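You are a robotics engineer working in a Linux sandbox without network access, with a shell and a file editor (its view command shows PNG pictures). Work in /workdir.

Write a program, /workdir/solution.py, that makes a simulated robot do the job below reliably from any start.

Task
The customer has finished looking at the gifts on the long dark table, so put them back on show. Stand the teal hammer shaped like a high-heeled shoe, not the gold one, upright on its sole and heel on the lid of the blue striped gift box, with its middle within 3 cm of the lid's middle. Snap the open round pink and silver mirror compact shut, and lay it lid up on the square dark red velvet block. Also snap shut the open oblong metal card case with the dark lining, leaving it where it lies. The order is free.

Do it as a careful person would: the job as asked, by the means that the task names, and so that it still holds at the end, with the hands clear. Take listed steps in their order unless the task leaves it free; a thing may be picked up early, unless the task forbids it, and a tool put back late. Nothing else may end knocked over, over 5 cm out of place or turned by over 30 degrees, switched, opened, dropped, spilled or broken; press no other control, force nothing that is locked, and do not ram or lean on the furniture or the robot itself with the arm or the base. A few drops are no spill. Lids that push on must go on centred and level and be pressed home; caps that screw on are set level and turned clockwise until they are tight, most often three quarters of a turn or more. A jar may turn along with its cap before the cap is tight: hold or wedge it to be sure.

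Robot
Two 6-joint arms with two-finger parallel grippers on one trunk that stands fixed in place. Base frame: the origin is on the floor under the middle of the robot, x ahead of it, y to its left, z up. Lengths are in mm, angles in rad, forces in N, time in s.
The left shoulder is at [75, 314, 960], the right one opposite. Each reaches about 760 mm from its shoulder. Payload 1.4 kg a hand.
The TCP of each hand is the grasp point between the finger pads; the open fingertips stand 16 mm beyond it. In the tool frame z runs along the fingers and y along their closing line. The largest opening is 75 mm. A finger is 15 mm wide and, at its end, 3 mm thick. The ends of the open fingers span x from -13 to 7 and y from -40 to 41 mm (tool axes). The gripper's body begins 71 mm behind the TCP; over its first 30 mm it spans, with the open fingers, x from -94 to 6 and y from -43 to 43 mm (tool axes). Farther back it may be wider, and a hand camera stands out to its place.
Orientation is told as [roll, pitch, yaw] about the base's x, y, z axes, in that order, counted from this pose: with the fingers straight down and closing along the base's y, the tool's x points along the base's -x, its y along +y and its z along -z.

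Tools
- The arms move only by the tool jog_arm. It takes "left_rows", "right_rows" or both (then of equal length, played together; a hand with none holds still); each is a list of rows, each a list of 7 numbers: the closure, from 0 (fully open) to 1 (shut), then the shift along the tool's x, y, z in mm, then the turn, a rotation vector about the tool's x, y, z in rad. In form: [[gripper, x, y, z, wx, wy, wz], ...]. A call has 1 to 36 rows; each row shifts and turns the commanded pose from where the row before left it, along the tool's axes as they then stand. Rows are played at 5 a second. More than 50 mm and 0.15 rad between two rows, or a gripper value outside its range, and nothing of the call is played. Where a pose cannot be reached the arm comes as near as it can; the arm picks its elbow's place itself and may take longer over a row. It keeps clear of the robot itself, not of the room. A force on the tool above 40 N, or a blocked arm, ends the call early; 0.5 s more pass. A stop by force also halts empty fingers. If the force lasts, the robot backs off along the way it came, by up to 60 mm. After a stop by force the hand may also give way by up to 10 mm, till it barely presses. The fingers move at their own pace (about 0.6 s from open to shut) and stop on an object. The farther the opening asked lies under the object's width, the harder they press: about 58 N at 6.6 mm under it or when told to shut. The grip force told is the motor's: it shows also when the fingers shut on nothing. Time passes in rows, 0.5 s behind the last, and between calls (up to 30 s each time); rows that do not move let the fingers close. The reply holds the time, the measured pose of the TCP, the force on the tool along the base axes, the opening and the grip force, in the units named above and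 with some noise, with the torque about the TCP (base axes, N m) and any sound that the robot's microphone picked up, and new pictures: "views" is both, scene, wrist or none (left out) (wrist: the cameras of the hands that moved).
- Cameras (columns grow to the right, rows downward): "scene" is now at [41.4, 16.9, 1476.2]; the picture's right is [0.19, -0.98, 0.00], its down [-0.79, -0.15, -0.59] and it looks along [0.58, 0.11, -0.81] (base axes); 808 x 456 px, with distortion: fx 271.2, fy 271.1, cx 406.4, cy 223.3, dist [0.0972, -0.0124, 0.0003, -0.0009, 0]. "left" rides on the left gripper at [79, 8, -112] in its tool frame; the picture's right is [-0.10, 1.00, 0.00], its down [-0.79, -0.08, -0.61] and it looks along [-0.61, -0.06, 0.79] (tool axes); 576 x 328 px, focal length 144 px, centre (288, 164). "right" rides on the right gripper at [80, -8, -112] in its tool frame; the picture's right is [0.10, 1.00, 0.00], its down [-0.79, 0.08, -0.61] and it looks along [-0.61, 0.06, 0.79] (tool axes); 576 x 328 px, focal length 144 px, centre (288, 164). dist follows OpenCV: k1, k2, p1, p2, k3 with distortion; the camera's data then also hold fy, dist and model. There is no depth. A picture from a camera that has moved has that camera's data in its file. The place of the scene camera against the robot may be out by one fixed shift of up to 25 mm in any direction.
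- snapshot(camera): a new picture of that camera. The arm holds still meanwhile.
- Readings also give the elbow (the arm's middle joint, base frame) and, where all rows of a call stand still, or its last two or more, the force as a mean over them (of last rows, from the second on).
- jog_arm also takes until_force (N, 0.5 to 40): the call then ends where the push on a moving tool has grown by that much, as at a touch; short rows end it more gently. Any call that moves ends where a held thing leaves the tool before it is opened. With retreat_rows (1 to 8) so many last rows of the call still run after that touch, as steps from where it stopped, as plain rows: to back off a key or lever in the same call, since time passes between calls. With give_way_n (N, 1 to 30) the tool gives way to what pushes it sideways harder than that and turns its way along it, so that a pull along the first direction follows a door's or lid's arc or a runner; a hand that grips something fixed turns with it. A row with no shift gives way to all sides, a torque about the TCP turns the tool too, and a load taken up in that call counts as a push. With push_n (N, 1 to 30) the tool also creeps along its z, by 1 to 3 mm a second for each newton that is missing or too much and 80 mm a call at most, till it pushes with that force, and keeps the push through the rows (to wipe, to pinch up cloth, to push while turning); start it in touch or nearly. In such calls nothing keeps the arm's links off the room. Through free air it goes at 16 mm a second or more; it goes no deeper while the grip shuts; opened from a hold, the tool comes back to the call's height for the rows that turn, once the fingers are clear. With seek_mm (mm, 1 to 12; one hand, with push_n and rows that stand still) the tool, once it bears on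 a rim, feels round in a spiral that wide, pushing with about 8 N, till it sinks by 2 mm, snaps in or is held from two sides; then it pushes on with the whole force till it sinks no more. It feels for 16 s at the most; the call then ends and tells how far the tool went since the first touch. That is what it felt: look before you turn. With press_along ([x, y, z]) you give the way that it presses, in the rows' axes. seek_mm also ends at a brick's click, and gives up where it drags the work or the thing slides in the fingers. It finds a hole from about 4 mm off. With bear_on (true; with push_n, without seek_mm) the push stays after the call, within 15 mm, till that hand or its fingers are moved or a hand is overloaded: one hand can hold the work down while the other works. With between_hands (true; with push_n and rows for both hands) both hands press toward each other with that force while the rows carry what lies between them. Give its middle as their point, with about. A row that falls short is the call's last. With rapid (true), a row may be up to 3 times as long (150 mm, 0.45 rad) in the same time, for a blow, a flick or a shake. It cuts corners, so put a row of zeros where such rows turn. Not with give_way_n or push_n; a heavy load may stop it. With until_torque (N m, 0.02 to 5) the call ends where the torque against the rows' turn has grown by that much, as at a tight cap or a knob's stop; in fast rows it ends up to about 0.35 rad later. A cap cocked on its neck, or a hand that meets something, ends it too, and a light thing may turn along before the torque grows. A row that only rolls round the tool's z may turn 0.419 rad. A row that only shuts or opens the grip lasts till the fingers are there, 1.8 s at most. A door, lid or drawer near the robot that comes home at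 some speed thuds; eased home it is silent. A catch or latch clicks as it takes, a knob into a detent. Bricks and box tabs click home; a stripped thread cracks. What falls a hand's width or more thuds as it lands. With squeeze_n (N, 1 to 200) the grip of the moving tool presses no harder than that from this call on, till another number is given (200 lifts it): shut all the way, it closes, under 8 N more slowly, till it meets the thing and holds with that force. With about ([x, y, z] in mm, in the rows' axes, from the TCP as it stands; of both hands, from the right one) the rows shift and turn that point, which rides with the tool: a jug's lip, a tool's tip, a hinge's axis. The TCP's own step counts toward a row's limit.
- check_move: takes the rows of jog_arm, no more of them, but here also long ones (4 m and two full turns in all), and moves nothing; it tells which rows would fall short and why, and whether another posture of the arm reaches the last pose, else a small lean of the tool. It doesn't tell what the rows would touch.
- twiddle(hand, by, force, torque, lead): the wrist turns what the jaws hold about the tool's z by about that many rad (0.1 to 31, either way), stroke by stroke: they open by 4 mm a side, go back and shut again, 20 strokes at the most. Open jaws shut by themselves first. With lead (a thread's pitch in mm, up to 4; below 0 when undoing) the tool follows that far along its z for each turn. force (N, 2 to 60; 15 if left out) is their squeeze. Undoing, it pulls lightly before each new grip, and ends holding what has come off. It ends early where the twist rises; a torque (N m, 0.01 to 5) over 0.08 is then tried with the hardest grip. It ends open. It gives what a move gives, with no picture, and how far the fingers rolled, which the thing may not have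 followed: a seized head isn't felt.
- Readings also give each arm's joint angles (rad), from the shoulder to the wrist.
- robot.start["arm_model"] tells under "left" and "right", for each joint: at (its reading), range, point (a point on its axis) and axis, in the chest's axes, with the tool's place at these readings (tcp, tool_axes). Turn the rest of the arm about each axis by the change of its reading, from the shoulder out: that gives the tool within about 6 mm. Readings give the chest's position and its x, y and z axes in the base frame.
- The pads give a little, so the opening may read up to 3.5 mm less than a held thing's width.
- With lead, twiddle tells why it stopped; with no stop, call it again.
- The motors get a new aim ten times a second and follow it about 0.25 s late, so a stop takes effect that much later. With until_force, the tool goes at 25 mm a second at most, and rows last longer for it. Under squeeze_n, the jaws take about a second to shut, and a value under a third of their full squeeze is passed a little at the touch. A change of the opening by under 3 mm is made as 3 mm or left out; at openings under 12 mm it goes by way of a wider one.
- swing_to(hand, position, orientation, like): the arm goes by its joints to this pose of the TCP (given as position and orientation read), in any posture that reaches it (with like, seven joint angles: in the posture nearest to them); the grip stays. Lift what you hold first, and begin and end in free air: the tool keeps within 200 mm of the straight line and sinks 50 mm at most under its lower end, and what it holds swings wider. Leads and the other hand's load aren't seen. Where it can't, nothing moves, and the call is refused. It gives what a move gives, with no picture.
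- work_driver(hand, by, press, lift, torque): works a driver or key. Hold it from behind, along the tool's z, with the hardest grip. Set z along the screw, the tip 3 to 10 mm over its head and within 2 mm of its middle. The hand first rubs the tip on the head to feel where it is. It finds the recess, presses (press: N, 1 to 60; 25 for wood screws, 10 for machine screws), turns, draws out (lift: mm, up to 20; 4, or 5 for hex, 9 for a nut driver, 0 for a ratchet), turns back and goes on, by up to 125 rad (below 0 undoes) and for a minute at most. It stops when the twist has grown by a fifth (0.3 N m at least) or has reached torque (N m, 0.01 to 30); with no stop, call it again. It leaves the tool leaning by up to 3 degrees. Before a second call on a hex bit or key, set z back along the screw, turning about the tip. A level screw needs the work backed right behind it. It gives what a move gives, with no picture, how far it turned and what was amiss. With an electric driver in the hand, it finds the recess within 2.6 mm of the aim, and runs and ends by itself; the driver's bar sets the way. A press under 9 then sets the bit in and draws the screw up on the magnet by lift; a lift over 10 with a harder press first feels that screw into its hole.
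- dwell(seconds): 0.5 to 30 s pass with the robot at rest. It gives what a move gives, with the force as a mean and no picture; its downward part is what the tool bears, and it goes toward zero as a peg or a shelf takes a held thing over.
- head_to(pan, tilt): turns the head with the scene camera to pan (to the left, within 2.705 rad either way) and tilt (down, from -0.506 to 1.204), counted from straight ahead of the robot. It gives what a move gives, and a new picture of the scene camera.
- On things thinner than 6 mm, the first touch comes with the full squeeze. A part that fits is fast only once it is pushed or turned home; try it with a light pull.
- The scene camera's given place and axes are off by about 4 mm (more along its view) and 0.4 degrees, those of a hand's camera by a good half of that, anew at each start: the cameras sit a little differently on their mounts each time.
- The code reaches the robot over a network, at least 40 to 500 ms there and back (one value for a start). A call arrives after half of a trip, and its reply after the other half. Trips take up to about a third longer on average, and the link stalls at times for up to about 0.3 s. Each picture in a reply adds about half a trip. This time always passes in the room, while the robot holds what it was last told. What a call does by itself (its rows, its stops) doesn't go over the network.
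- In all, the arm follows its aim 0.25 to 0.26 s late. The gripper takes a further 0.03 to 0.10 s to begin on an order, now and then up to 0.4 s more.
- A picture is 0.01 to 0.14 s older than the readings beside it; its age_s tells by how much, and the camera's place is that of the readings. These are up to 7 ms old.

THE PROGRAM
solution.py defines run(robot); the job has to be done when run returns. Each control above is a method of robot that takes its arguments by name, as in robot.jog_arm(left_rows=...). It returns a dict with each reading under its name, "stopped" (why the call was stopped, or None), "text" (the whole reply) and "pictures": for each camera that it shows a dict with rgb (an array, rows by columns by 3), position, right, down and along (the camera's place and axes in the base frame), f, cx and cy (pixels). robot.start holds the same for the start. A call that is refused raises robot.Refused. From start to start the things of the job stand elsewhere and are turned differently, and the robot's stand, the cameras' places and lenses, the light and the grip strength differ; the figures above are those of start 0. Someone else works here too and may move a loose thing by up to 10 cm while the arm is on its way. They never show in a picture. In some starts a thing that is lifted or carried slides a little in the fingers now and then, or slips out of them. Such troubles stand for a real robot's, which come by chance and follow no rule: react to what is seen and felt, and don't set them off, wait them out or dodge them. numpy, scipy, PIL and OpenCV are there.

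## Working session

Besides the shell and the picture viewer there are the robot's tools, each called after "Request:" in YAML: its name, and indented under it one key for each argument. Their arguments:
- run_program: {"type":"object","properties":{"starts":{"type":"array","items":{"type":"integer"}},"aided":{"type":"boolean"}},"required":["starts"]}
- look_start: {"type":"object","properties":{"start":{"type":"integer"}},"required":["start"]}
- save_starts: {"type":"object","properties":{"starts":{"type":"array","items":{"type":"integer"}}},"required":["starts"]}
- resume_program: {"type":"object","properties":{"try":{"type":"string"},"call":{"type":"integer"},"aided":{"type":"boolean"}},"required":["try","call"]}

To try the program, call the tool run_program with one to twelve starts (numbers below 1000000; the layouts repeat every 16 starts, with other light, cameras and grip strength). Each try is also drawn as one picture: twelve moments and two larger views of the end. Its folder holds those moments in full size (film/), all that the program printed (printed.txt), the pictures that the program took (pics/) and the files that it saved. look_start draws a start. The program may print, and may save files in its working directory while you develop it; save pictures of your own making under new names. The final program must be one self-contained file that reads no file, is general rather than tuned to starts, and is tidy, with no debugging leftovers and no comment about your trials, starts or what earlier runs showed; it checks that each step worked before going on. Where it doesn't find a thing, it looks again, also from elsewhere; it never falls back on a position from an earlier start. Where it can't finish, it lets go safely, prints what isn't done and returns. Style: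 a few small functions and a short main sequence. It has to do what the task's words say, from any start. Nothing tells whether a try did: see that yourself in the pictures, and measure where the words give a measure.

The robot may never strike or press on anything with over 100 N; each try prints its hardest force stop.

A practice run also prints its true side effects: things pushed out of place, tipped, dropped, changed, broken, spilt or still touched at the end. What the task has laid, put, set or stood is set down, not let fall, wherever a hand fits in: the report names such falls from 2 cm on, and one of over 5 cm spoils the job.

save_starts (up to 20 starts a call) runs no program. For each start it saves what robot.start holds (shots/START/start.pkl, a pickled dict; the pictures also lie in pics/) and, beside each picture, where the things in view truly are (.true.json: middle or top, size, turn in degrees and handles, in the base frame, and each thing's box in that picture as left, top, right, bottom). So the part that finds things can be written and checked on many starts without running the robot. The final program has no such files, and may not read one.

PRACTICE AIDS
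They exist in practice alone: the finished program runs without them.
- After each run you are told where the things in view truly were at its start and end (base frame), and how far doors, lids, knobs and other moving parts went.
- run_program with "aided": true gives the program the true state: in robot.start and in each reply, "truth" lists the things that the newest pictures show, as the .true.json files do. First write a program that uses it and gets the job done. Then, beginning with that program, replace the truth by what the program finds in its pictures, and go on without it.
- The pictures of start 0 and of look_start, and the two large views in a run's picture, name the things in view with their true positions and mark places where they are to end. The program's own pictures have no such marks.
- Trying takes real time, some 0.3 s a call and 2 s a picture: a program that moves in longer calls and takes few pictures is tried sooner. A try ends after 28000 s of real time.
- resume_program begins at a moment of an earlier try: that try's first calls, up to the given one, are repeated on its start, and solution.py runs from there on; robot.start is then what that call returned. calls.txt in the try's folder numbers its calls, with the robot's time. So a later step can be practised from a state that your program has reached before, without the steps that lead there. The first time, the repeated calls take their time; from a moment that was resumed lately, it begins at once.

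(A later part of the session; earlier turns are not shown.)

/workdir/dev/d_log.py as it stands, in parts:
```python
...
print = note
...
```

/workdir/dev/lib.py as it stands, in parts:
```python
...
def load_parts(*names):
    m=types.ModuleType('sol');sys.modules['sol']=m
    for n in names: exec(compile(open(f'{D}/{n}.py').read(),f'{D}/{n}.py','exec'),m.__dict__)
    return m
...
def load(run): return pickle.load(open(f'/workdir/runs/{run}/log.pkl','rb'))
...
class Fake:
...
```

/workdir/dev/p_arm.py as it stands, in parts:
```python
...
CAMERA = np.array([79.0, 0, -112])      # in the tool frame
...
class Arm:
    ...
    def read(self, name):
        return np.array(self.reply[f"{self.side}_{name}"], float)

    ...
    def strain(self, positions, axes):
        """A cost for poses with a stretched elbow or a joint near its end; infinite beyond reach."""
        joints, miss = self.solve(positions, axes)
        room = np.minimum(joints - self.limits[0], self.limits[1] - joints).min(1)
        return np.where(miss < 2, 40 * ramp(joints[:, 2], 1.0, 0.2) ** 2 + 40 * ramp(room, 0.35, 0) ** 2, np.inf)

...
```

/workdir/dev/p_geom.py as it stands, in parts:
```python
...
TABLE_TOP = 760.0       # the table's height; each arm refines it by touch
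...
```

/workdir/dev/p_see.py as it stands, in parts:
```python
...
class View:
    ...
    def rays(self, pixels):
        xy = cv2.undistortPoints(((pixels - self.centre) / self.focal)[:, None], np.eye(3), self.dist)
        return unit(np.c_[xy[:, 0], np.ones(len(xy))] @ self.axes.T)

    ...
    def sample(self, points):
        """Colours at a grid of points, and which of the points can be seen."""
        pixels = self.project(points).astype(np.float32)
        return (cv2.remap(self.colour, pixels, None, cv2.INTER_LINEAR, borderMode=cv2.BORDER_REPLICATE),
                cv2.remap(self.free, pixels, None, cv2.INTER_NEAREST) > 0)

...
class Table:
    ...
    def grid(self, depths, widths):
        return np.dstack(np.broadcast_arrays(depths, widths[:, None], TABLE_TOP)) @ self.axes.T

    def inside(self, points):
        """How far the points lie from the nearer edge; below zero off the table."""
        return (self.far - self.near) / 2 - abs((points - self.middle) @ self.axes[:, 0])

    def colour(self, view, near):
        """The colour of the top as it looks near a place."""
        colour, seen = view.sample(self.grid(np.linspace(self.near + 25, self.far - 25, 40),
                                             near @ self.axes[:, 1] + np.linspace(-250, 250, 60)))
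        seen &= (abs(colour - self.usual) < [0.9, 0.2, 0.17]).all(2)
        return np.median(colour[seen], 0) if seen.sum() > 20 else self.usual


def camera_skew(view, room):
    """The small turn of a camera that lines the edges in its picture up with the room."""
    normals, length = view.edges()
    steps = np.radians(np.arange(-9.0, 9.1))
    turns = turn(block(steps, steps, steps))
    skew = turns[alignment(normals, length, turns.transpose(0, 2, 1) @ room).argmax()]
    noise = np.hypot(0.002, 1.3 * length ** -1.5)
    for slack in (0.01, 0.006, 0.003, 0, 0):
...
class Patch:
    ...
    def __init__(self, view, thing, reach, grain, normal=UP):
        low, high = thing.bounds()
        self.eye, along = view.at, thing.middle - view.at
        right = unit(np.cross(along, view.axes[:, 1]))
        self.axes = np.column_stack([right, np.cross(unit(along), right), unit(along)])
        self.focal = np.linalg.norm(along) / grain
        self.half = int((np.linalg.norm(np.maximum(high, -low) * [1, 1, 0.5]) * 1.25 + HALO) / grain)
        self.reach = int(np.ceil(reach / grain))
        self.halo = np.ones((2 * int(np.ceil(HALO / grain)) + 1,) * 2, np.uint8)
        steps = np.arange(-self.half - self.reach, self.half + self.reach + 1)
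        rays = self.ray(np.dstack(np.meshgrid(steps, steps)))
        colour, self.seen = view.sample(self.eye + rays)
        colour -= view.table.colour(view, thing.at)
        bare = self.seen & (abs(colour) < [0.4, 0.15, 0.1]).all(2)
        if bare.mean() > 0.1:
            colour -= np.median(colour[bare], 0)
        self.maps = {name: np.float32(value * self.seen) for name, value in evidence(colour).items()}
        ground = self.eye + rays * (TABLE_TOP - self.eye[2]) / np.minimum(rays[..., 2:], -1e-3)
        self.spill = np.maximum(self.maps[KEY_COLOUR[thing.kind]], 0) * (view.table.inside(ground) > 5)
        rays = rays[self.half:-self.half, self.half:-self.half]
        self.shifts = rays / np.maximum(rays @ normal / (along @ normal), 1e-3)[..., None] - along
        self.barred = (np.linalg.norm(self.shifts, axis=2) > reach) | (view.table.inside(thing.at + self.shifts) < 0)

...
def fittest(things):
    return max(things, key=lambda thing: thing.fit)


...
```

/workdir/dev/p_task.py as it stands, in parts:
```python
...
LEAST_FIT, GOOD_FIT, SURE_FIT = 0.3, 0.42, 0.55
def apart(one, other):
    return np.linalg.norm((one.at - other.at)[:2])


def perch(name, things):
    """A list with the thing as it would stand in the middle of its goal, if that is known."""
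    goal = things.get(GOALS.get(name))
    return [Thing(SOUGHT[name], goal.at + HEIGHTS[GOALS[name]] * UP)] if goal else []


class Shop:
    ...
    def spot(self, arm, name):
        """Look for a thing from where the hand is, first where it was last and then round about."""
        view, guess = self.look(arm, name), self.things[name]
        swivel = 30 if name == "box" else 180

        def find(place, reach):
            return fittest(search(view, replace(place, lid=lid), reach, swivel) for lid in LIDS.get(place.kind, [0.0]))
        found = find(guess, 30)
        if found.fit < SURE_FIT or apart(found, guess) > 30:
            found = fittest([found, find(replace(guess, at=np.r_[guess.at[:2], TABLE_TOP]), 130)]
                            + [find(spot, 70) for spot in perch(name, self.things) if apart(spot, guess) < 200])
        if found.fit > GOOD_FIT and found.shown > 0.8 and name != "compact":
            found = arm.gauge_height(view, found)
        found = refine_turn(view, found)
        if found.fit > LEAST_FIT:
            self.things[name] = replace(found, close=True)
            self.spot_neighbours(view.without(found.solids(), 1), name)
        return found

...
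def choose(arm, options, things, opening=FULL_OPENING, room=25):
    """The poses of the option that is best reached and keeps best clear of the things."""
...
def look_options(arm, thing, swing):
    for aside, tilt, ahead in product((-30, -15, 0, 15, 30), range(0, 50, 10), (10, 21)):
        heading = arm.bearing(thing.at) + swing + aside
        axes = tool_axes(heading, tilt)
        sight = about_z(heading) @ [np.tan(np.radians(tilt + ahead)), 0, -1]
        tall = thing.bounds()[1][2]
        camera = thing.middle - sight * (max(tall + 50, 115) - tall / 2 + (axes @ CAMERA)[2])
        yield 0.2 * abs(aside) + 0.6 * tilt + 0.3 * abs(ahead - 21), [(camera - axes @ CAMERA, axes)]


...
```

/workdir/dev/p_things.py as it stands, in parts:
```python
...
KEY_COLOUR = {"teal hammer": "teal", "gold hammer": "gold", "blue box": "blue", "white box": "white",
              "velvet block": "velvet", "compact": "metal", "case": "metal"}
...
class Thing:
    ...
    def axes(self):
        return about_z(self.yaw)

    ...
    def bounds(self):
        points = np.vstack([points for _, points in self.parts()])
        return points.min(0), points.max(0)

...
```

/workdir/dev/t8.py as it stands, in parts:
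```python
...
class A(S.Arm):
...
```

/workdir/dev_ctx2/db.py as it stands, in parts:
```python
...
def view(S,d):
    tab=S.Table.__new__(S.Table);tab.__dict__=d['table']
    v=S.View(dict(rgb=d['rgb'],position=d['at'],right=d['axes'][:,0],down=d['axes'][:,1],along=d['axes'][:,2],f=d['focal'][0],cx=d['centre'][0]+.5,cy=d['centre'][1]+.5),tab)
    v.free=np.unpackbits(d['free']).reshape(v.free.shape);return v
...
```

```bash
cd /workdir/dev; cat d_log.py dv.sh mk.sh; cat lib.py db.py t7.py t8.py ev.py; ls /workdir /workdir/dev; ls /workdir/tries 2>/dev/null
```

```text
# ---- development logging (not part of the final program)
import pickle, traceback
LOG, NOTES = [], []
class Rec:
    def __init__(s, robot):
        s.r = robot; s.start = robot.start; s.Refused = robot.Refused; LOG.append(('start', {}, robot.start))
    def __getattr__(s, n):
        f = getattr(s.r, n)
        def g(**k):
            o = f(**k); LOG.append((n, k, o))
            odd = [str(v)[:90] for key, v in o.items() if 'reach' in key] + ([o['stopped']] if o.get('stopped') else []) + ([o['heard']] if o.get('heard') else [])
            if odd: note('  !', *odd)
            return o
        return g
_out = open('trace.txt', 'w')
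def note(*a):
    _out.write('%d ' % (len(LOG) - 1) + ' '.join(str(np.round(x, 1)) if isinstance(x, (np.ndarray, float)) else str(x) for x in a) + '\n'); _out.flush()
def brief(t):
    return 'None' if t is None else '%s (%.0f %.0f %.0f) yaw %.0f lid %.0f fit %.2f shown %.2f' % (t.kind, *t.at, (t.yaw + 180) % 360 - 180, t.lid, t.fit, t.shown)
def _wrap(owner, name, after):
    f = owner[name] if isinstance(owner, dict) else getattr(owner, name)
    def g(*a, **k):
        r = f(*a, **k); after(r, *a, **k); return r
    if isinstance(owner, dict): owner[name] = g
    else: setattr(owner, name, g)
def _ht(axes):
    return 'h%.0f t%.0f' % (np.degrees(np.arctan2(-axes[0, 1], axes[1, 1])), np.degrees(np.arcsin(-axes[2, 0])))
def _spot(r, shop, arm, name, *a, **k):
    NOTES.append((len(LOG) - 1, arm.side, name, r and dict(r.__dict__), dict(offsets=arm.offsets, rise=arm.rise, load=arm.load)))
    note('spot', name, brief(r), 'rise %.1f' % arm.rise)
_wrap(Shop, 'spot', _spot)
_wrap(Shop, 'check', lambda r, shop, arm, name: note('check', name, r))
_wrap(Arm, 'touch_down', lambda r, arm, p, *a, **k: note('touch', r, arm.position - p, 'w', arm.read('width')))
_wrap(globals(), 'pick_up', lambda r, shop, arm, *a: note('picked', arm.read('width')))
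_wrap(Shop, 'survey', lambda r, shop, *a, **k: [note('survey', brief(t)) for t in shop.things.values() if 'white' not in t.kind])
_wrap(globals(), 'choose', lambda r, *a, **k: len(r) > 1 and note('plan', *[f'{p.round(0)} {_ht(R)}' for p, R in r[1::2]]))
_wrap(Arm, 'move', lambda r, arm, p, R, *a, **k: np.linalg.norm(p - arm.position) < 8 or note('MISS', arm.side, p - arm.position))
_run, _print = run, print
print = note
def run(robot):
    try:
        _run(Rec(robot))
    except Exception:
        note(traceback.format_exc()); _print(traceback.format_exc())
    finally:
        pickle.dump(LOG, open('log.pkl', 'wb')); pickle.dump(NOTES, open('notes.pkl', 'wb'))
#!/bin/bash
cd /workdir/dev; ./mk.sh p_geom.py p_things.py p_see.py p_arm.py p_task.py d_log.py
#!/bin/bash
cd /workdir/dev; cat "$@" > ../solution.py; python3 -m py_compile ../solution.py && wc -l ../solution.py
import sys,types,os
D=os.path.dirname(os.path.abspath(__file__))
def load_parts(*names):
    m=types.ModuleType('sol');sys.modules['sol']=m
    for n in names: exec(compile(open(f'{D}/{n}.py').read(),f'{D}/{n}.py','exec'),m.__dict__)
    return m
import numpy as np,cv2,pickle
def load(run): return pickle.load(open(f'/workdir/runs/{run}/log.pkl','rb'))
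def true_things(S,entries):
    """truth entries (latest per thing) -> dict kind -> Thing"""
    T={}
    for t in entries:
        n=t['name'];c=np.array(t['centre'],float)
        if 'size' not in t: continue
        at=np.array([c[0],c[1],t['foot_top_z'][0]])
        if n=='shoe hammer': T.setdefault('h',[]).append(S.Thing('teal hammer',at,t['yaw']))
        if n=='stock box lid' and t['size'][0]==168: T['blue box']=S.Thing('blue box',at-[0,0,53],t['yaw'])
        if n=='velvet plinth': T['velvet block']=S.Thing('velvet block',at,t['yaw'])
        if n=='card case': T['case']=S.Thing('case',at,t['yaw'],100)
        if n=='mirror compact': T['compact']=S.Thing('compact',at,t['yaw']-90,100)
    for t in entries:
        if t['name']=='teal card case lid' and 'case' in T: T['case'].lid=round(t['now']) if t['now']>3 else 0
        if t['name']=='pink mirror compact lid' and 'compact' in T: T['compact'].lid=round(t['now']) if t['now']>3 else 0
    h=T.pop('h',[])
    if len(h)==2: T['teal hammer']=h[0];T['gold hammer']=h[1];h[1].kind='gold hammer'
    return T
def wrap(a,p=360): return (a+p/2)%p-p/2
def picture(S,view,things,centre,half=110,n=220,cols=((0,255,0),(255,0,255),(0,255,255))):
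    along=centre-view.at;d=np.linalg.norm(along);along=along/d
    right=S.unit(np.cross(view.axes[:,1],along));down=np.cross(along,right)
    g=np.linspace(-half,half,n);X,Y=np.meshgrid(g,g)
    P=centre+X[...,None]*right+Y[...,None]*down
    px=view.project(P).astype(np.float32)
    im=cv2.remap(view.rgb,px,None,cv2.INTER_CUBIC)[...,::-1];im=(255*(im/255)**.75).astype(np.uint8).copy()
    im[cv2.remap(view.free,px,None,cv2.INTER_NEAREST)==0,0]=120
    for t,c in zip(things,cols):
        for _,p in t.parts():
            q=t.place(p)-view.at;u=(np.c_[q@right,q@down]/np.maximum(q@along,5)[:,None]*d+half)/(2*half)*(n-1)
            cv2.polylines(im,[cv2.convexHull(np.int32(u*8))],True,c,1,cv2.LINE_AA,3)
    return im
def sheet(ims,cols,out='/workdir/v/a.png'):
    ims=list(ims)
    while len(ims)%cols: ims.append(ims[0]*0)
    cv2.imwrite(out,np.vstack([np.hstack(ims[i:i+cols]) for i in range(0,len(ims),cols)]))
def label(im,s):
    for j,l in enumerate(s.split('\n')): cv2.putText(im,l,(2,11+12*j),0,.38,(0,255,255),1,cv2.LINE_AA)
    return im
def truth_log(L):
    """list (per log entry) of accumulated truth entries"""
    hs=[]
    for n,k,o in L:
        h=[t for t in o.get('truth',[]) if t['name']=='shoe hammer']
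        if len(h)==2: hs=sorted(h,key=lambda t:t['centre'][1]);break
    def key(t):
        if t['name']=='shoe hammer' and hs: return 'h1' if np.linalg.norm(np.subtract(t['centre'],hs[1]['centre']))<25 else 'h0'
        return t['name']+str(t.get('size',[0])[0] if 'box' in t['name'] else '')
    T={}
    for n,k,o in L:
        for t in o.get('truth',[]): T.setdefault(key(t),t)
    out=[]
    for n,k,o in L:
        for t in o.get('truth',[]): T[key(t)]=t
        out.append([T[k] for k in sorted(T)])
    return out
class Fake:
    def __init__(s,start): s.start=start
    def jog_arm(s,**k): return s.o
def replay(S,run):
    """yields (i, arm, view, true things) for every hand picture, with the arm's skew learnt as in the run"""
    L=load(run);TL=truth_log(L);r=Fake(L[0][2])
    sc=[o['pictures']['scene'] for n,k,o in L[1:] if 'scene' in o.get('pictures',{})]
    tab=S.Table(S.View(sc[0]));A={s:S.Arm(r,s) for s in('left','right')}
    for i,(n,k,o) in enumerate(L):
        for side,a in A.items():
            if i and side in o.get('pictures',{}):
                r.o=o;a.reply=o;yield i,a,a.look(tab),true_things(S,TL[i])
def explain(S,view,thing,n=230):
    """picture | picture with outlines | score per pixel"""
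    P=S.Patch(view,thing,1,.6);sh=P.draw(thing);st=np.arange(-P.half,P.half+1)
    px=view.project(P.eye+P.ray(np.dstack(np.meshgrid(st,st)))).astype(np.float32)
    im=cv2.remap(view.rgb,px,None,cv2.INTER_CUBIC)[...,::-1];im=(255*(im/255)**.7).astype(np.uint8)
    c=lambda m:m[P.reach:-P.reach,P.reach:-P.reach]
    e=sum(c(P.maps[k])*m for k,m in sh.items());whole=sum(sh.values());e=e-c(P.spill)*(cv2.dilate(whole,P.halo)-whole)
    E=np.dstack([e*0,np.clip(e,0,1),np.clip(-e,0,1)])*255
    ys,xs=np.nonzero(whole);h=max(np.ptp(ys),np.ptp(xs))/2+18;M=np.array([[n/2/h,0,n/2-n/2/h*(xs.min()+xs.max())/2],[0,n/2/h,n/2-n/2/h*(ys.min()+ys.max())/2]])
    W=lambda a:cv2.warpAffine(a,M,(n,n))
    im=W(np.ascontiguousarray(im));o=im.copy()
    for k,m in sh.items(): cv2.drawContours(o,cv2.findContours(np.uint8(W(m)>.5),cv2.RETR_LIST,cv2.CHAIN_APPROX_NONE)[0],-1,(0,255,0) if k in('other','mirror','dark') else (255,0,255),1)
    return np.hstack([im,o,W(E.astype(np.uint8))])[::-1,::-1].copy()
# cache of hand views with truth:  db.build(runs), db.views(S, run)
from lib import *
import glob
def build(S,run):
    out=[]
    for i,arm,v,T in replay(S,run):
        out.append(dict(i=i,side=arm.side,at=v.at,axes=v.axes,focal=v.focal,centre=v.centre,rgb=v.rgb,free=np.packbits(v.free),table=v.table.__dict__,
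                        T={k:(t.at,t.yaw,t.lid) for k,t in T.items()},width=arm.read('width'),tcp=arm.position,tool=arm.axes))
    pickle.dump(out,open(f'/workdir/runs/{run}/views.pkl','wb'))
def views(S,run):
    if not os.path.exists(f'/workdir/runs/{run}/views.pkl'): build(S,run)
    for d in pickle.load(open(f'/workdir/runs/{run}/views.pkl','rb')):
        d['T']={k:S.Thing(k,*x) for k,x in d['T'].items()};d['run']=run
        yield d
def view(S,d):
    tab=S.Table.__new__(S.Table);tab.__dict__=d['table']
    v=S.View(dict(rgb=d['rgb'],position=d['at'],right=d['axes'][:,0],down=d['axes'][:,1],along=d['axes'][:,2],f=d['focal'][0],cx=d['centre'][0]+.5,cy=d['centre'][1]+.5),tab)
    v.free=np.unpackbits(d['free']).reshape(v.free.shape);return v
def runs(pat): return sorted(os.path.basename(r) for r in glob.glob('/workdir/runs/'+pat))
def sees(d,t,maxd=330):
    p=(t.at+[0,0,t.bounds()[1][2]/2]-d['at'])@d['axes']
    if p[2]<30 or np.linalg.norm(p)>maxd: return False
    u=p[:2]/p[2]*d['focal']+d['centre'];return 60<u[0]<516 and 20<u[1]<290
# head survey test
import db,time;from lib import *
S=load_parts('p_geom','p_things','p_see','p_arm','p_task')
for run in db.runs(sys.argv[1]):
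    L=load(run);TL=truth_log(L)
    for i,(n,k,o) in enumerate(L):
        if n!='head_to' or (len(sys.argv)>2)!=(i>12): continue
        T=true_things(S,TL[i]);sh=S.Shop.__new__(S.Shop);p=o['pictures']['scene'];sh.table=S.Table(S.View(p))
        sh.latched={k for k in("case","compact") if T[k].lid==0};t0=time.time();F=sh.scan(p)
        print(run,i,'%.0fs'%(time.time()-t0),end=' ')
        for name,kind in S.SOUGHT.items():
            f=F.get(name)
            if f is None: print('|',name,'-',end=' ')
            elif kind in T: print('|',name[:4],*(f.at-T[kind].at).round(0).astype(int)[:2+int(abs(f.at[2]-T[kind].at[2])>3)],round(wrap(f.yaw-T[kind].yaw,S.SYMMETRY.get(kind,360))),'%.2f'%f.fit,end=' ')
            else: print('| w',*f.at[:2].round(0).astype(int),'%.2f'%f.fit,end=' ')
        print(flush=True)
# replay of spot on views where things stand on their goals
import db,time;from lib import *
S=load_parts('p_geom','p_things','p_see','p_arm','p_task')
class A(S.Arm):
    rise=0
    def __init__(s): pass
    def look(s,t): return s.v
for r in db.runs(sys.argv[1]):
    for d in db.views(S,r):
        for name in('compact','hammer'):
            t=d['T'].get(S.SOUGHT[name])
            if t and t.at[2]>770 and d['width']>56 and db.sees(d,t,300) and d['tcp'][2]>t.at[2]+40:
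                a=A();a.v=db.view(S,d);sh=S.Shop.__new__(S.Shop);sh.table=a.v.table
                sh.things={n:S.replace(d['T'][k],close=True) for n,k in S.SOUGHT.items() if k in d['T']};sh.things[name].at=t.at+[8,-9,0]
                f=sh.spot(a,name);g=sh.things[S.GOALS[name]];G=d['T'][g.kind]
                print(r,d['i'],name,(f.at-t.at).round(),round(wrap(f.yaw-t.yaw)),f.lid,'%.2f %.2f'%(f.fit,f.shown),'rise %.0f'%a.rise,'goal',(g.at-G.at).round(),'%.2f'%g.fit,'true off',(t.at-G.at)[:2])
# ev.py pattern : summary of aided runs
import db;from lib import *
S=load_parts('p_geom','p_things')
for r in sorted(db.runs(sys.argv[1]),key=lambda r:int(r.split('start')[1].split('_')[0])):
    L=load(r);TL=truth_log(L);tr=open(f'/workdir/runs/{r}/trace.txt').read().split('\n')
    T=[true_things(S,t) for t in TL];s=''
    if 'compact' in T[-1]:
        c0=T[0]['compact'];prev=c0
        for t in T:
            c=t['compact']
            if c.lid!=prev.lid: s+=f" lid {prev.lid}>{c.lid} slid {np.linalg.norm(c.at-prev.at):.0f}"
            prev=c
        e=T[-1];f=[t['now'] for t in TL[-1] if t['name']=='velvet corner']
        s+=f" | case {np.linalg.norm(e['case'].at-T[0]['case'].at):.0f} lid {e['case'].lid} | comp {((e['compact'].at-e['velvet block'].at)@e['velvet block'].axes).round()} flap {f}"
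        if 'teal hammer' in e: s+=f" | ham {((e['teal hammer'].at-e['blue box'].at)@e['teal hammer'].axes).round()}"
    print(r,f"{len(L)} calls {L[-1][2].get('time',0):.0f}s",s)
    for l in tr:
        if any(k in l for k in('TROUBLE','MISS','Not done','Error','stopped')): print('     ',l[:150])
/workdir:
__pycache__
dev
dev_ctx2
pics
runs
shots
solution.py
start0
truth.py
v

/workdir/dev:
c1.py
c2.py
c3.py
c4.py
calib.pkl
calib.py
calib2.py
cam.py
cams003.pkl
colstat.py
d_log.py
data.py
db.py
dv.sh
e1.py
e2.py
e3.py
ev.py
exp_base.py
hm.py
inh.py
kin.py
lay.py
lib.py
mk.sh
mont.py
mv.py
ortho.py
ortho2.py
ov.py
p_arm.py
p_geom.py
p_see.py
p_task.py
p_things.py
reach.py
t1.py
t2.py
t3.py
t4.py
t5.py
t6.py
t7.py
t8.py
t_hand.py
t_head.py
t_tab.py
tune.py
tune2.py
vp.py
w.py
w2.py
x1.py
x2.py
x3.py
z.py
```

```bash
cd /workdir/dev; cat x3.py; cat mv.py; python3 mv.py '00[5-9]*' 2>&1 | tail -30; python3 x3.py 009_start3:102:compact 009_start3:379:'teal hammer' 
```

```text
# x3.py run:idx:kind ... explain sheets from truth-started refine
import db;from lib import *
S=load_parts('p_geom','p_things','p_see','p_arm')
ims=[]
for a in sys.argv[1:]:
    r,i,kind=a.split(':');d=[d for d in db.views(S,r) if d['i']==int(i)][0];v=db.view(S,d);t=d['T'][kind]
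    f=S.refine(v,t,25)
    if kind!='compact': f=S.refine_range(v,f)
    ims.append(label(explain(S,v,f,170),f'{r} {i} fit {f.fit:.2f} sh {f.shown:.2f} {(f.at-t.at).round()} {wrap(f.yaw-t.yaw):.0f}'))
sheet(ims,3)
import db;from lib import *
S=load_parts('p_geom','p_things')
for r in [x for p in sys.argv[1:] for x in db.runs(p)]:
    if not os.path.exists(f'../runs/{r}/log.pkl'): continue
    L=load(r);TL=truth_log(L);T=[true_things(S,t) for t in TL];P={}
    for i in range(1,len(T)):
        for k,t in T[i].items():
            p=T[i-1].get(k)
            if p is not None and np.linalg.norm(t.at-p.at)>25 and abs(t.at[2]-760)<1 and abs(p.at[2]-760)<1:
                seen=[j for j in range(i) if L[j][2].get('truth')][-1]
                d=lambda j:min([np.linalg.norm(np.array(L[j][2][s+'_position'])-p.middle) for s in('left','right') if s+'_position' in L[j][2]] or [0])
                print(r,k,'between',seen,i,(t.at-p.at)[:2],'turn',wrap(t.yaw-p.yaw),'hand dist',[int(d(j)) for j in range(seen,i+1)])
005_start11 teal hammer between 16 17 [-56.  32.] turn -14.0 hand dist [113, 92]
005_start11 teal hammer between 17 18 [-26.  15.] turn -3.0 hand dist [114, 105]
008_start3 compact between 109 110 [-42.  14.] turn 0.0 hand dist [60, 14]
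008_start6 compact between 18 19 [-20. -44.] turn 28.0 hand dist [64, 19]
009_start7 velvet block between 65 66 [-23. -90.] turn -3.0 hand dist [116, 315]
```

View /workdir/v/a.png

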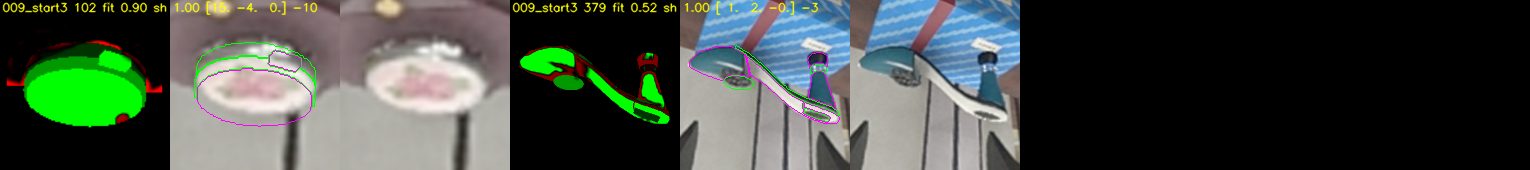

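```bash
cd /workdir/dev; cat lay.py; python3 lay.py 2>&1 | tail -20
```

```text
from lib import *
import json,glob
S=load_parts('p_geom','p_things','p_see')
for s in range(16):
    T={}
    for f in glob.glob(f'../shots/{s}/**/*.true.json',recursive=True):
        j=json.load(open(f));j=j if isinstance(j,list) else j.get('things',j)
        for t in j: T[t['name']+str(t['centre'])]=t
    T=list(T.values());st=pickle.load(open(f'../shots/{s}/start.pkl','rb'))
    tab=S.Table(S.View(st['pictures']['scene']))
    f=lambda n:[(int(t['centre'][0]),int(t['centre'][1]),int(t.get('yaw',0))) for t in T if t['name']==n]
    print(s,'edge',tab.near,'comp',[(x,y,int(wrap(a-90))) for x,y,a in f('mirror compact')],'blk',f('velvet plinth'),'flap',[x[:2] for x in f('velvet corner')],'case',f('card case'),'shoes',[x[:2] for x in f('shoe hammer')],'box',[x[:2] for x in f('stock box lid')])
print({t['name'] for t in T})
0 edge 474.0 comp [(442, -105, -109)] blk [(601, -16, -152)] flap [(589, -58)] case [(380, 202, -90)] shoes [(522, 503), (505, 572)] box [(540, 202)]
1 edge 483.0 comp [(429, -52, -104)] blk [(541, -115, -160)] flap [(523, -154)] case [(380, 183, -90)] shoes [(414, 474)] box [(540, 183)]
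2 edge 336.0 comp [(426, -276, 30)] blk [(593, -186, 154)] flap [(552, -200)] case [(452, 80, -90)] shoes [(572, 263), (577, 450)] box [(612, 80)]
3 edge 426.0 comp [(513, -378, 163)] blk [(714, -361, 146)] flap [] case [(480, -66, -90)] shoes [(686, 121), (605, 304)] box [(640, -66), (600, -526)]
4 edge 393.0 comp [(421, -109, 107)] blk [(639, -123, 58)] flap [(629, -81)] case [(500, 80, -90)] shoes [(688, 261), (625, 450)] box [(660, 80)]
5 edge 414.0 comp [(485, -201, -99)] blk [(670, -131, 95)] flap [(637, -103)] case [(480, 162, -90)] shoes [(586, 410), (605, 532)] box [(640, 162)]
6 edge 387.0 comp [(527, -101, -136)] blk [(648, -266, -18)] flap [] case [(467, 80, -90)] shoes [(457, 230), (592, 450)] box [(627, 80)]
7 edge 543.0 comp [(434, -4, 151)] blk [(684, -126, -169)] flap [] case [(430, 202, -90)] shoes [(594, 478), (555, 572)] box [(590, 202)]
8 edge 438.0 comp [(436, -137, 102)] blk [(409, 28, -63)] flap [(450, 14)] case [(380, 220, -90)] shoes [(435, 381)] box [(540, 220)]
9 edge 567.0 comp [(419, -134, -114)] blk [(569, -179, 51)] flap [(565, -136)] case [(430, 47, -90)] shoes [(497, 245), (555, 417)] box [(590, 47)]
10 edge 540.0 comp [(495, -114, -22)] blk [(590, -288, 70)] flap [(572, -249)] case [(430, 17, -90)] shoes [(568, 239), (555, 387)] box [(590, 17), (550, -476)]
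11 edge 381.0 comp [(603, -146, 115)] blk [(687, -290, 52)] flap [(682, -247)] case [(518, 80, -90)] shoes [(541, 379), (643, 450)] box [(678, 80)]
12 edge 540.0 comp [(415, -247, 9)] blk [(461, -116, 11)] flap [(486, -80)] case [(430, 89, -90)] shoes [(522, 268), (555, 459)] box [(590, 89), (550, -476)]
13 edge 495.0 comp [(594, -30, -175)] blk [(698, -154, 101)] flap [] case [(563, 80, -90)] shoes [(573, 205), (688, 450)] box [(723, 80)]
14 edge 474.0 comp [(463, -11, 93)] blk [(586, -113, -167)] flap [(563, -150)] case [(430, 91, -90)] shoes [(618, 253), (555, 461)] box [(590, 91)]
15 edge 555.0 comp [(465, 10, -46)] blk [(627, 36, 40)] flap [(631, 79)] case [(380, 201, -90)] shoes [(454, 485), (505, 571)] box [(540, 201)]
{'stock box lid', 'mirror compact', 'shoe hammer', 'teal card case lid', 'card case', 'order pad', 'velvet plinth', 'velvet corner', 'pink mirror compact lid', 'stock box'}
```

```bash
cd /workdir/dev; python3 - <<'E'
import re
s=open('p_see.py').read()
s=s.replace("""        ground = self.eye + rays * (TABLE_TOP - self.eye[2]) / np.minimum(rays[..., 2:], -1e-3)
        self.spill = np.maximum(self.maps[KEY_COLOUR[thing.kind]], 0) * (view.table.inside(ground) > 5)
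""","""        self.spill = np.maximum(self.maps[KEY_COLOUR[thing.kind]], 0) * HALO_WEIGHTS.get(thing.kind, 1)
""")
s=s.replace("""WEAK_COLOURS = {"mirror\"""","""HALO_WEIGHTS = {"compact": 1.6}                               # keeps a small pale thing off a large one
WEAK_COLOURS = {"mirror\"""")
open('p_see.py','w').write(s)
s=open('p_task.py').read()
s=s.replace("""            found = fittest([found, find(replace(guess, at=np.r_[guess.at[:2], TABLE_TOP]), 130)]
                            + [find(spot, 70) for spot in perch(name, self.things) if apart(spot, guess) < 200])
""","""            rivals = [found, find(replace(guess, at=np.r_[guess.at[:2], TABLE_TOP]), 130)]
            rivals += [find(spot, 70) for spot in perch(name, self.things) if apart(spot, guess) < 200]
            found = max(rivals, key=lambda rival: rival.fit + 0.1 * (np.linalg.norm(rival.at - guess.at) < 25))
""")
s=s.replace("""    for aside, tilt, ahead in product((-30, -15, 0, 15, 30), range(0, 50, 10), (10, 21)):
""","""    tall = thing.bounds()[1][2]
    for aside, tilt, ahead, higher in product((-30, -15, 0, 15, 30), range(0, 50, 10), (10, 21), (0, 40, 80)):
""")
s=s.replace("""        tall = thing.bounds()[1][2]
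        camera = thing.middle - sight * (max(tall + 50, 115) - tall / 2 + (axes @ CAMERA)[2])
        yield 0.2 * abs(aside) + 0.6 * tilt + 0.3 * abs(ahead - 21), [(camera - axes @ CAMERA, axes)]
""","""        camera = thing.middle - sight * (max(tall + 50, 115) + higher - tall / 2 + (axes @ CAMERA)[2])
        yield 0.2 * abs(aside) + 0.6 * tilt + 0.1 * (21 - ahead) + 0.12 * higher, [(camera - axes @ CAMERA, axes)]
""")
open('p_task.py','w').write(s)
s=open('t7.py').read()
s=s.replace("sh.latched=","sh.things={};sh.latched=")
open('t7.py','w').write(s)
E
cat > t9.py <<'E'
# look poses for far things
from lib import *
S=load_parts('p_geom','p_things','p_see','p_arm','p_task')
L=load('009_start3');r=Fake(L[0][2]);A={s:S.Arm(r,s) for s in('left','right')}
for side,t in [('right',S.Thing('compact',np.array([714,-361,790.]))),('right',S.Thing('compact',np.array([698,-154,790.]))),('right',S.Thing('compact',np.array([627,36,790.]))),('right',S.Thing('compact',np.array([513,-378,760.]),lid=100)),('left',S.Thing('teal hammer',np.array([640,-66,833.]))),('left',S.Thing('teal hammer',np.array([723,80,833.]))),('left',S.Thing('teal hammer',np.array([688,261,760.]))),('left',S.Thing('blue box',np.array([640,-66,760.]))),('left',S.Thing('blue box',np.array([723,80,760.])))]:
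    a=A[side];p,R=S.choose(a,S.look_options(a,t,0),[])[0];c=p+R@S.CAMERA;d=t.middle-c
    print(side,t.kind,t.at,'tcp',p.round(),'tilt %.0f'%np.degrees(np.arcsin(-R[2,0])),'sight %.0f dist %.0f'%(np.degrees(np.arctan2(np.hypot(*d[:2]),-d[2])),np.linalg.norm(d)),'strain %.0f'%a.strain(p[None],R[None])[0])
E
python3 t9.py; timeout 550 python3 t8.py '00[789]*'
```

```text
right compact [ 714. -361.  790.] tcp [ 585. -349.  945.] tilt 30 sight 51 dist 327 strain 0
right compact [ 698. -154.  790.] tcp [ 572. -183.  945.] tilt 30 sight 51 dist 327 strain 0
right compact [627.  36. 790.] tcp [516. -30. 945.] tilt 30 sight 51 dist 327 strain 0
right compact [ 513. -378.  760.] tcp [ 503. -376.  875.] tilt 10 sight 31 dist 209 strain 0
left teal hammer [640. -66. 833.] tcp [ 503.   21. 1000.] tilt 40 sight 61 dist 337 strain 0
left teal hammer [723.  80. 833.] tcp [ 569.  131. 1000.] tilt 40 sight 61 dist 337 strain 0
left teal hammer [688. 261. 760.] tcp [632. 264. 887.] tilt 30 sight 51 dist 232 strain 3
left blue box [640. -66. 760.] tcp [567. -20. 883.] tilt 40 sight 61 dist 251 strain 0
left blue box [723.  80. 760.] tcp [641. 107. 883.] tilt 40 sight 61 dist 251 strain 1
007_start1 92 compact [6. 2. 0.] 2 0.0 0.89 1.00 rise 0 goal [5. 0. 0.] 0.55 true off [ 2. -6.]
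007_start1 128 hammer [ 3. -2.  0.] 0 0.0 0.54 0.92 rise 9 goal [0. 0. 0.] 0.00 true off [  7. -11.]
008_start0 112 compact [4. 4. 0.] 8 0.0 0.58 1.00 rise 0 goal [1. 1. 0.] 0.54 true off [9. 1.]
008_start0 115 compact [6. 1. 0.] 178 0.0 0.42 1.00 rise 0 goal [4. 1. 0.] 0.60 true off [9. 1.]
008_start0 118 compact [4. 3. 0.] -173 0.0 0.76 1.00 rise 0 goal [4. 0. 0.] 0.54 true off [9. 1.]
008_start0 159 hammer [ 1. -5.  0.] -1 0.0 0.51 1.00 rise -2 goal [ 2. -6.  0.] 0.70 true off [ 16. -21.]
008_start2 173 compact [-1.  1.  0.] 0 0.0 0.85 1.00 rise 0 goal [-2.  0.  0.] 0.50 true off [-2. -2.]
008_start4 173 compact [18.  9.  0.] 67 0.0 0.69 1.00 rise 0 goal [7. 7. 0.] 0.60 true off [ 5. -1.]
008_start4 218 hammer [ 1. -4.  0.] 0 0.0 0.59 1.00 rise -7 goal [ 2. -7.  0.] 0.74 true off [ 17. -13.]
008_start6 92 compact [12.  0.  0.] 4 0.0 0.51 1.00 rise 0 goal [5. 1. 0.] 0.54 true off [-1. -3.]
008_start6 95 compact [11. -3.  0.] 0 0.0 0.87 1.00 rise 0 goal [ 5. -2.  0.] 0.57 true off [-1. -3.]
008_start6 135 hammer [ 6. -3.  0.] 0 0.0 0.58 1.00 rise -4 goal [ 8. -6.  0.] 0.72 true off [ 13. -11.]
009_start2 96 compact [-1.  0.  0.] -1 0.0 0.84 1.00 rise 0 goal [-1.  0.  0.] 0.57 true off [10.  4.]
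009_start2 139 hammer [13.  4.  0.] 0 0.0 0.62 1.00 rise 10 goal [14.  2.  0.] 0.75 true off [ 7. -5.]
009_start3 102 compact [11. -4.  0.] 4 0.0 0.01 1.00 rise 0 goal [0. 0. 0.] 0.00 true off [5. 2.]
009_start3 113 compact [-29. -35.   0.] -149 100.0 0.10 0.97 rise 0 goal [0. 0. 0.] 0.00 true off [5. 2.]
009_start3 119 compact [-109.  -54.    0.] -155 100.0 0.12 0.98 rise 0 goal [0. 0. 0.] 0.00 true off [5. 2.]
009_start3 155 compact [10. -2.  0.] -1 0.0 0.02 1.00 rise 0 goal [0. 0. 0.] 0.00 true off [5. 2.]
009_start3 166 compact [-27. -33.   0.] -150 100.0 0.11 0.97 rise 0 goal [0. 0. 0.] 0.00 true off [5. 2.]
009_start3 172 compact [-105.  -54.    0.] -154 100.0 0.12 0.98 rise 0 goal [0. 0. 0.] 0.00 true off [5. 2.]
009_start3 200 compact [-21. -33.   0.] -150 100.0 0.08 0.96 rise 0 goal [0. 0. 0.] 0.00 true off [5. 2.]
009_start3 206 compact [-111.  -51.    0.] -147 100.0 0.15 0.98 rise 0 goal [0. 0. 0.] 0.00 true off [5. 2.]
009_start3 232 compact [-25. -35.   0.] -150 100.0 0.10 0.96 rise 0 goal [0. 0. 0.] 0.00 true off [5. 2.]
009_start3 238 compact [-87. -62.   0.] -159 100.0 0.11 0.91 rise 0 goal [0. 0. 0.] 0.00 true off [5. 2.]
009_start3 266 compact [-27. -35.   0.] -149 100.0 0.09 0.96 rise 0 goal [0. 0. 0.] 0.00 true off [5. 2.]
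009_start3 272 compact [-86. -63.   0.] -160 100.0 0.10 0.90 rise 0 goal [0. 0. 0.] 0.00 true off [5. 2.]
009_start3 299 compact [ 60. -81. -30.] -164 100.0 0.06 0.90 rise 0 goal [0. 0. 0.] 0.00 true off [5. 2.]
009_start3 305 compact [-81. -69.   0.] -157 100.0 0.09 0.96 rise 0 goal [0. 0. 0.] 0.00 true off [5. 2.]
009_start3 379 hammer [125. -62. -73.] -177 0.0 0.59 1.00 rise -20 goal [0. 0. 0.] 0.00 true off [ 23. -15.]
009_start4 98 compact [17. 13.  0.] -180 0.0 0.69 1.00 rise 0 goal [ 6. 10.  0.] 0.58 true off [ 6. -8.]
009_start7 141 compact [3. 4. 0.] 2 0.0 0.38 1.00 rise 0 goal [-3.  2.  0.] 0.59 true off [8. 6.]
009_start7 210 hammer [-0. -1.  0.] 0 0.0 0.56 1.00 rise 3 goal [ 1. -4.  0.] 0.65 true off [-1. -8.]
```

```bash
cd /workdir/dev; python3 x3.py 008_start0:112:compact 008_start0:115:compact 008_start6:92:compact 009_start7:141:compact 008_start4:173:compact 009_start4:98:compact 009_start3:102:compact 009_start3:113:compact 009_start3:119:compact
```

```text
(no output)
```

View /workdir/v/a.png

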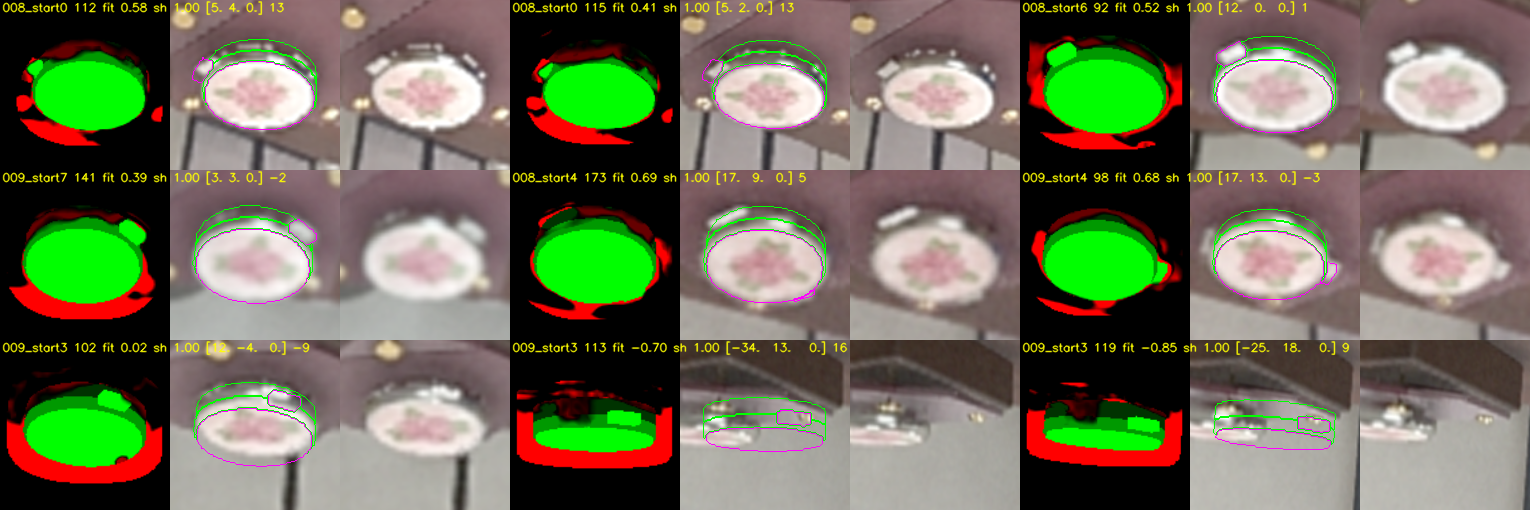

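```bash
cd /workdir/dev; python3 - <<'E'
s=open('p_see.py').read()
s=s.replace('''        return np.median(colour[seen], 0) if seen.sum() > 20 else self.usual
''','''        return np.median(colour[seen], 0) if seen.sum() > 20 else self.usual

    def backdrop(self, view, rays, colour):
        """Which of the rays pass the far edge and show the colour of the wall behind it."""
        ground = view.at + rays * (TABLE_TOP - view.at[2]) / np.minimum(rays[..., 2:], -1e-3)
        across = np.median(ground @ self.axes[:, 1]) + np.linspace(-250, 250, 30)
        wall, seen = view.sample(self.grid(self.far + np.linspace(20, 200, 20), across))
        like_wall = (abs(colour - np.median(wall[seen], 0)) < [0.22, 0.07, 0.07]).all(2) if seen.any() else False
        return like_wall & (ground @ self.axes[:, 0] > self.far - 15)
''')
s=s.replace('''        colour -= view.table.colour(view, thing.at)
''','''        wall = view.table.backdrop(view, rays, colour)
        colour -= view.table.colour(view, thing.at)
''')
s=s.replace('''        self.maps = {name''','''        colour[wall] = 0
        self.maps = {name''')
open('p_see.py','w').write(s)
E
python3 x3.py 008_start0:112:compact 008_start0:115:compact 008_start6:92:compact 009_start7:141:compact 008_start4:173:compact 009_start4:98:compact 009_start3:102:compact 009_start3:113:compact 009_start3:379:'teal hammer'
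```

```text
(no output)
```

View /workdir/v/a.png

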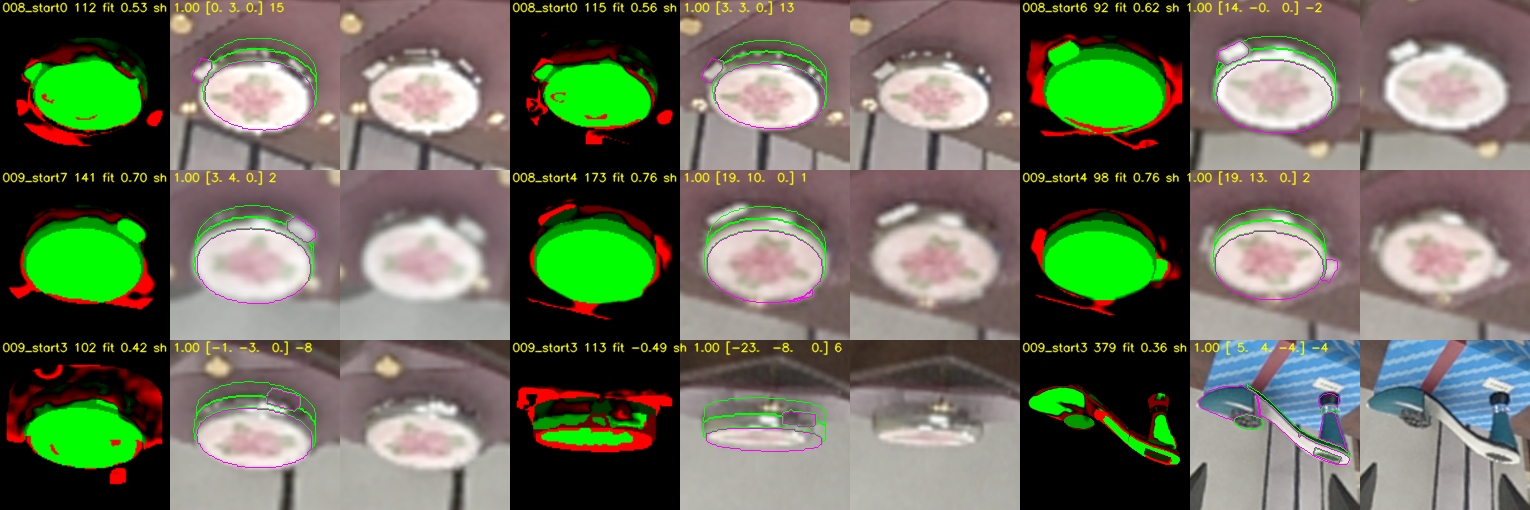

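```bash
cd /workdir/dev; python3 - <<'E'
s=open('p_see.py').read()
s=s.replace('''        colour[wall] = 0
''','''        if KEY_COLOUR[thing.kind] == "metal":
            colour[wall] = 0
''')
s=s.replace('HALO_WEIGHTS = {"compact": 1.6} ','HALO_WEIGHTS = {"compact": 1.4} ')
open('p_see.py','w').write(s)
E
(timeout 550 python3 t8.py '00[789]*' | grep -v '009_start3 \(11\|16\|17\|2\|30\)' > /tmp/a.txt &  timeout 550 python3 t7.py '00[89]*' > /tmp/b.txt; wait); cat /tmp/a.txt /tmp/b.txt
```

```text
007_start1 92 compact [6. 2. 0.] 2 0.0 0.89 1.00 rise 0 goal [5. 0. 0.] 0.55 true off [ 2. -6.]
007_start1 128 hammer [ 3. -2.  0.] 0 0.0 0.54 0.92 rise 9 goal [0. 0. 0.] 0.00 true off [  7. -11.]
008_start0 112 compact [0. 3. 0.] 18 0.0 0.56 1.00 rise 0 goal [2. 1. 0.] 0.49 true off [9. 1.]
008_start0 115 compact [3. 4. 0.] 15 0.0 0.57 1.00 rise 0 goal [4. 1. 0.] 0.57 true off [9. 1.]
008_start0 118 compact [5. 4. 0.] 5 0.0 0.72 1.00 rise 0 goal [4. 0. 0.] 0.55 true off [9. 1.]
008_start0 159 hammer [ 1. -5.  0.] -1 0.0 0.51 1.00 rise -2 goal [ 2. -6.  0.] 0.70 true off [ 16. -21.]
008_start2 173 compact [-1.  1.  0.] 0 0.0 0.86 1.00 rise 0 goal [-2.  0.  0.] 0.50 true off [-2. -2.]
008_start4 173 compact [20. 11.  0.] 82 0.0 0.79 1.00 rise 0 goal [7. 6. 0.] 0.63 true off [ 5. -1.]
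008_start4 218 hammer [ 1. -4.  0.] 0 0.0 0.59 1.00 rise -7 goal [ 2. -7.  0.] 0.74 true off [ 17. -13.]
008_start6 92 compact [12.  0.  0.] -2 0.0 0.65 1.00 rise 0 goal [5. 1. 0.] 0.54 true off [-1. -3.]
008_start6 95 compact [11. -3.  0.] 0 0.0 0.88 1.00 rise 0 goal [ 5. -2.  0.] 0.57 true off [-1. -3.]
008_start6 135 hammer [ 6. -3.  0.] 0 0.0 0.58 1.00 rise -4 goal [ 8. -6.  0.] 0.72 true off [ 13. -11.]
009_start2 96 compact [-1.  1.  0.] -9 0.0 0.84 1.00 rise 0 goal [-1.  0.  0.] 0.58 true off [10.  4.]
009_start2 139 hammer [13.  4.  0.] 0 0.0 0.62 1.00 rise 10 goal [14.  2.  0.] 0.75 true off [ 7. -5.]
009_start3 102 compact [ 62.  -6. -30.] 95 0.0 0.79 1.00 rise 0 goal [0. 0. 0.] 0.00 true off [5. 2.]
009_start3 155 compact [ 62.  -2. -30.] 82 0.0 0.78 1.00 rise 0 goal [0. 0. 0.] 0.00 true off [5. 2.]
009_start3 379 hammer [125. -62. -73.] -177 0.0 0.59 1.00 rise -20 goal [0. 0. 0.] 0.00 true off [ 23. -15.]
009_start4 98 compact [19. 14.  0.] 172 0.0 0.80 1.00 rise 0 goal [ 6. 10.  0.] 0.60 true off [ 6. -8.]
009_start7 141 compact [1. 7. 0.] 140 0.0 0.73 1.00 rise 0 goal [-3.  2.  0.] 0.57 true off [8. 6.]
009_start7 210 hammer [-0. -1.  0.] 0 0.0 0.56 1.00 rise 3 goal [ 1. -4.  0.] 0.65 true off [-1. -8.]
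008_start0 6 13s | box -15 9 0 0.74 | w 483 -512 0.63 | w 605 701 0.57 | hamm -18 6 -1 0.59 | gold -17 6 -1 0.51 | bloc -20 11 2 0.64 | case -14 9 0 0.73 | comp -15 10 6 0.82 
008_start2 5 13s | box -1 -4 0 0.72 | w 501 -514 0.56 | w 619 676 0.46 | hamm 0 -8 1 0.56 | gold 0 -13 0 0.46 | bloc -3 5 2 0.61 | case 4 -3 0 0.73 | comp 6 5 -3 0.84 
008_start3 6 14s | box 4 -17 0 0.77 | w 602 -549 0.65 | w 728 690 0.56 | hamm 1 -15 0 0.61 | gold 1 -15 -1 0.52 | bloc 0 -20 2 0.64 | case 1 -16 2 0.83 | comp -1 -20 2 0.74 
008_start4 6 12s | box 15 14 0 0.77 | w 563 -506 0.59 | w 682 705 0.49 | hamm 10 14 1 0.62 | gold 10 10 0 0.50 | bloc 11 17 -1 0.64 | case 15 15 2 0.76 | comp 15 17 -8 0.82 
008_start5 6 12s | box -19 12 0 0.73 | w 583 -506 0.55 | w 698 700 0.46 | hamm -20 9 1 0.63 | gold -21 6 0 0.53 | bloc -20 17 0 0.60 | case -17 11 2 0.68 | comp -15 15 -1 0.88 
008_start6 6 13s | box 7 5 0 0.76 | w 559 -527 0.62 | w 676 699 0.50 | hamm 4 4 -1 0.66 | gold 4 3 -1 0.51 | bloc 4 7 0 0.70 | case 6 6 1 0.79 | comp 7 5 4 0.73 
009_start2 5 14s | box -1 -4 0 0.72 | w 501 -514 0.56 | w 619 676 0.46 | hamm 0 -8 1 0.56 | gold 0 -13 0 0.46 | bloc -3 5 2 0.61 | case 4 -3 0 0.73 | comp 6 5 -3 0.84 
009_start3 6 14s | box 4 -17 0 0.77 | w 602 -549 0.65 | w 728 690 0.56 | hamm 1 -15 0 0.61 | gold 1 -15 -1 0.52 | bloc 0 -20 2 0.64 | case 1 -16 2 0.83 | comp -1 -19 0 0.74 
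009_start4 6 14s | box 15 15 0 0.77 | w 564 -506 0.59 | w 681 704 0.50 | hamm 10 13 1 0.63 | gold 10 10 0 0.48 | bloc 11 17 -1 0.65 | case 15 14 1 0.77 | comp 15 17 -12 0.82 
009_start7 6 14s | box 4 -13 1 0.75 | w 559 -489 0.63 | w 669 727 0.47 | hamm 0 -17 0 0.65 | gold -1 -19 0 0.52 | bloc 3 -12 1 0.69 | case 4 -15 2 0.68 | comp 5 -14 -2 0.82 
```

```bash
cd /workdir/dev; python3 - <<'E'
s=open('p_task.py').read()
s=s.replace("""        if found.fit < SURE_FIT or apart(found, guess) > 30:
""","""        if found.fit < (SURE_FIT if guess.at[2] == TABLE_TOP else LEAST_FIT) or apart(found, guess) > 30:
""")
s=s.replace("""            found = max(rivals, key=lambda rival: rival.fit + 0.1 * (np.linalg.norm(rival.at - guess.at) < 25))
""","""            found = fittest(rivals)
""")
open('p_task.py','w').write(s)
E
./dv.sh
```

```text
1078 ../solution.py
```

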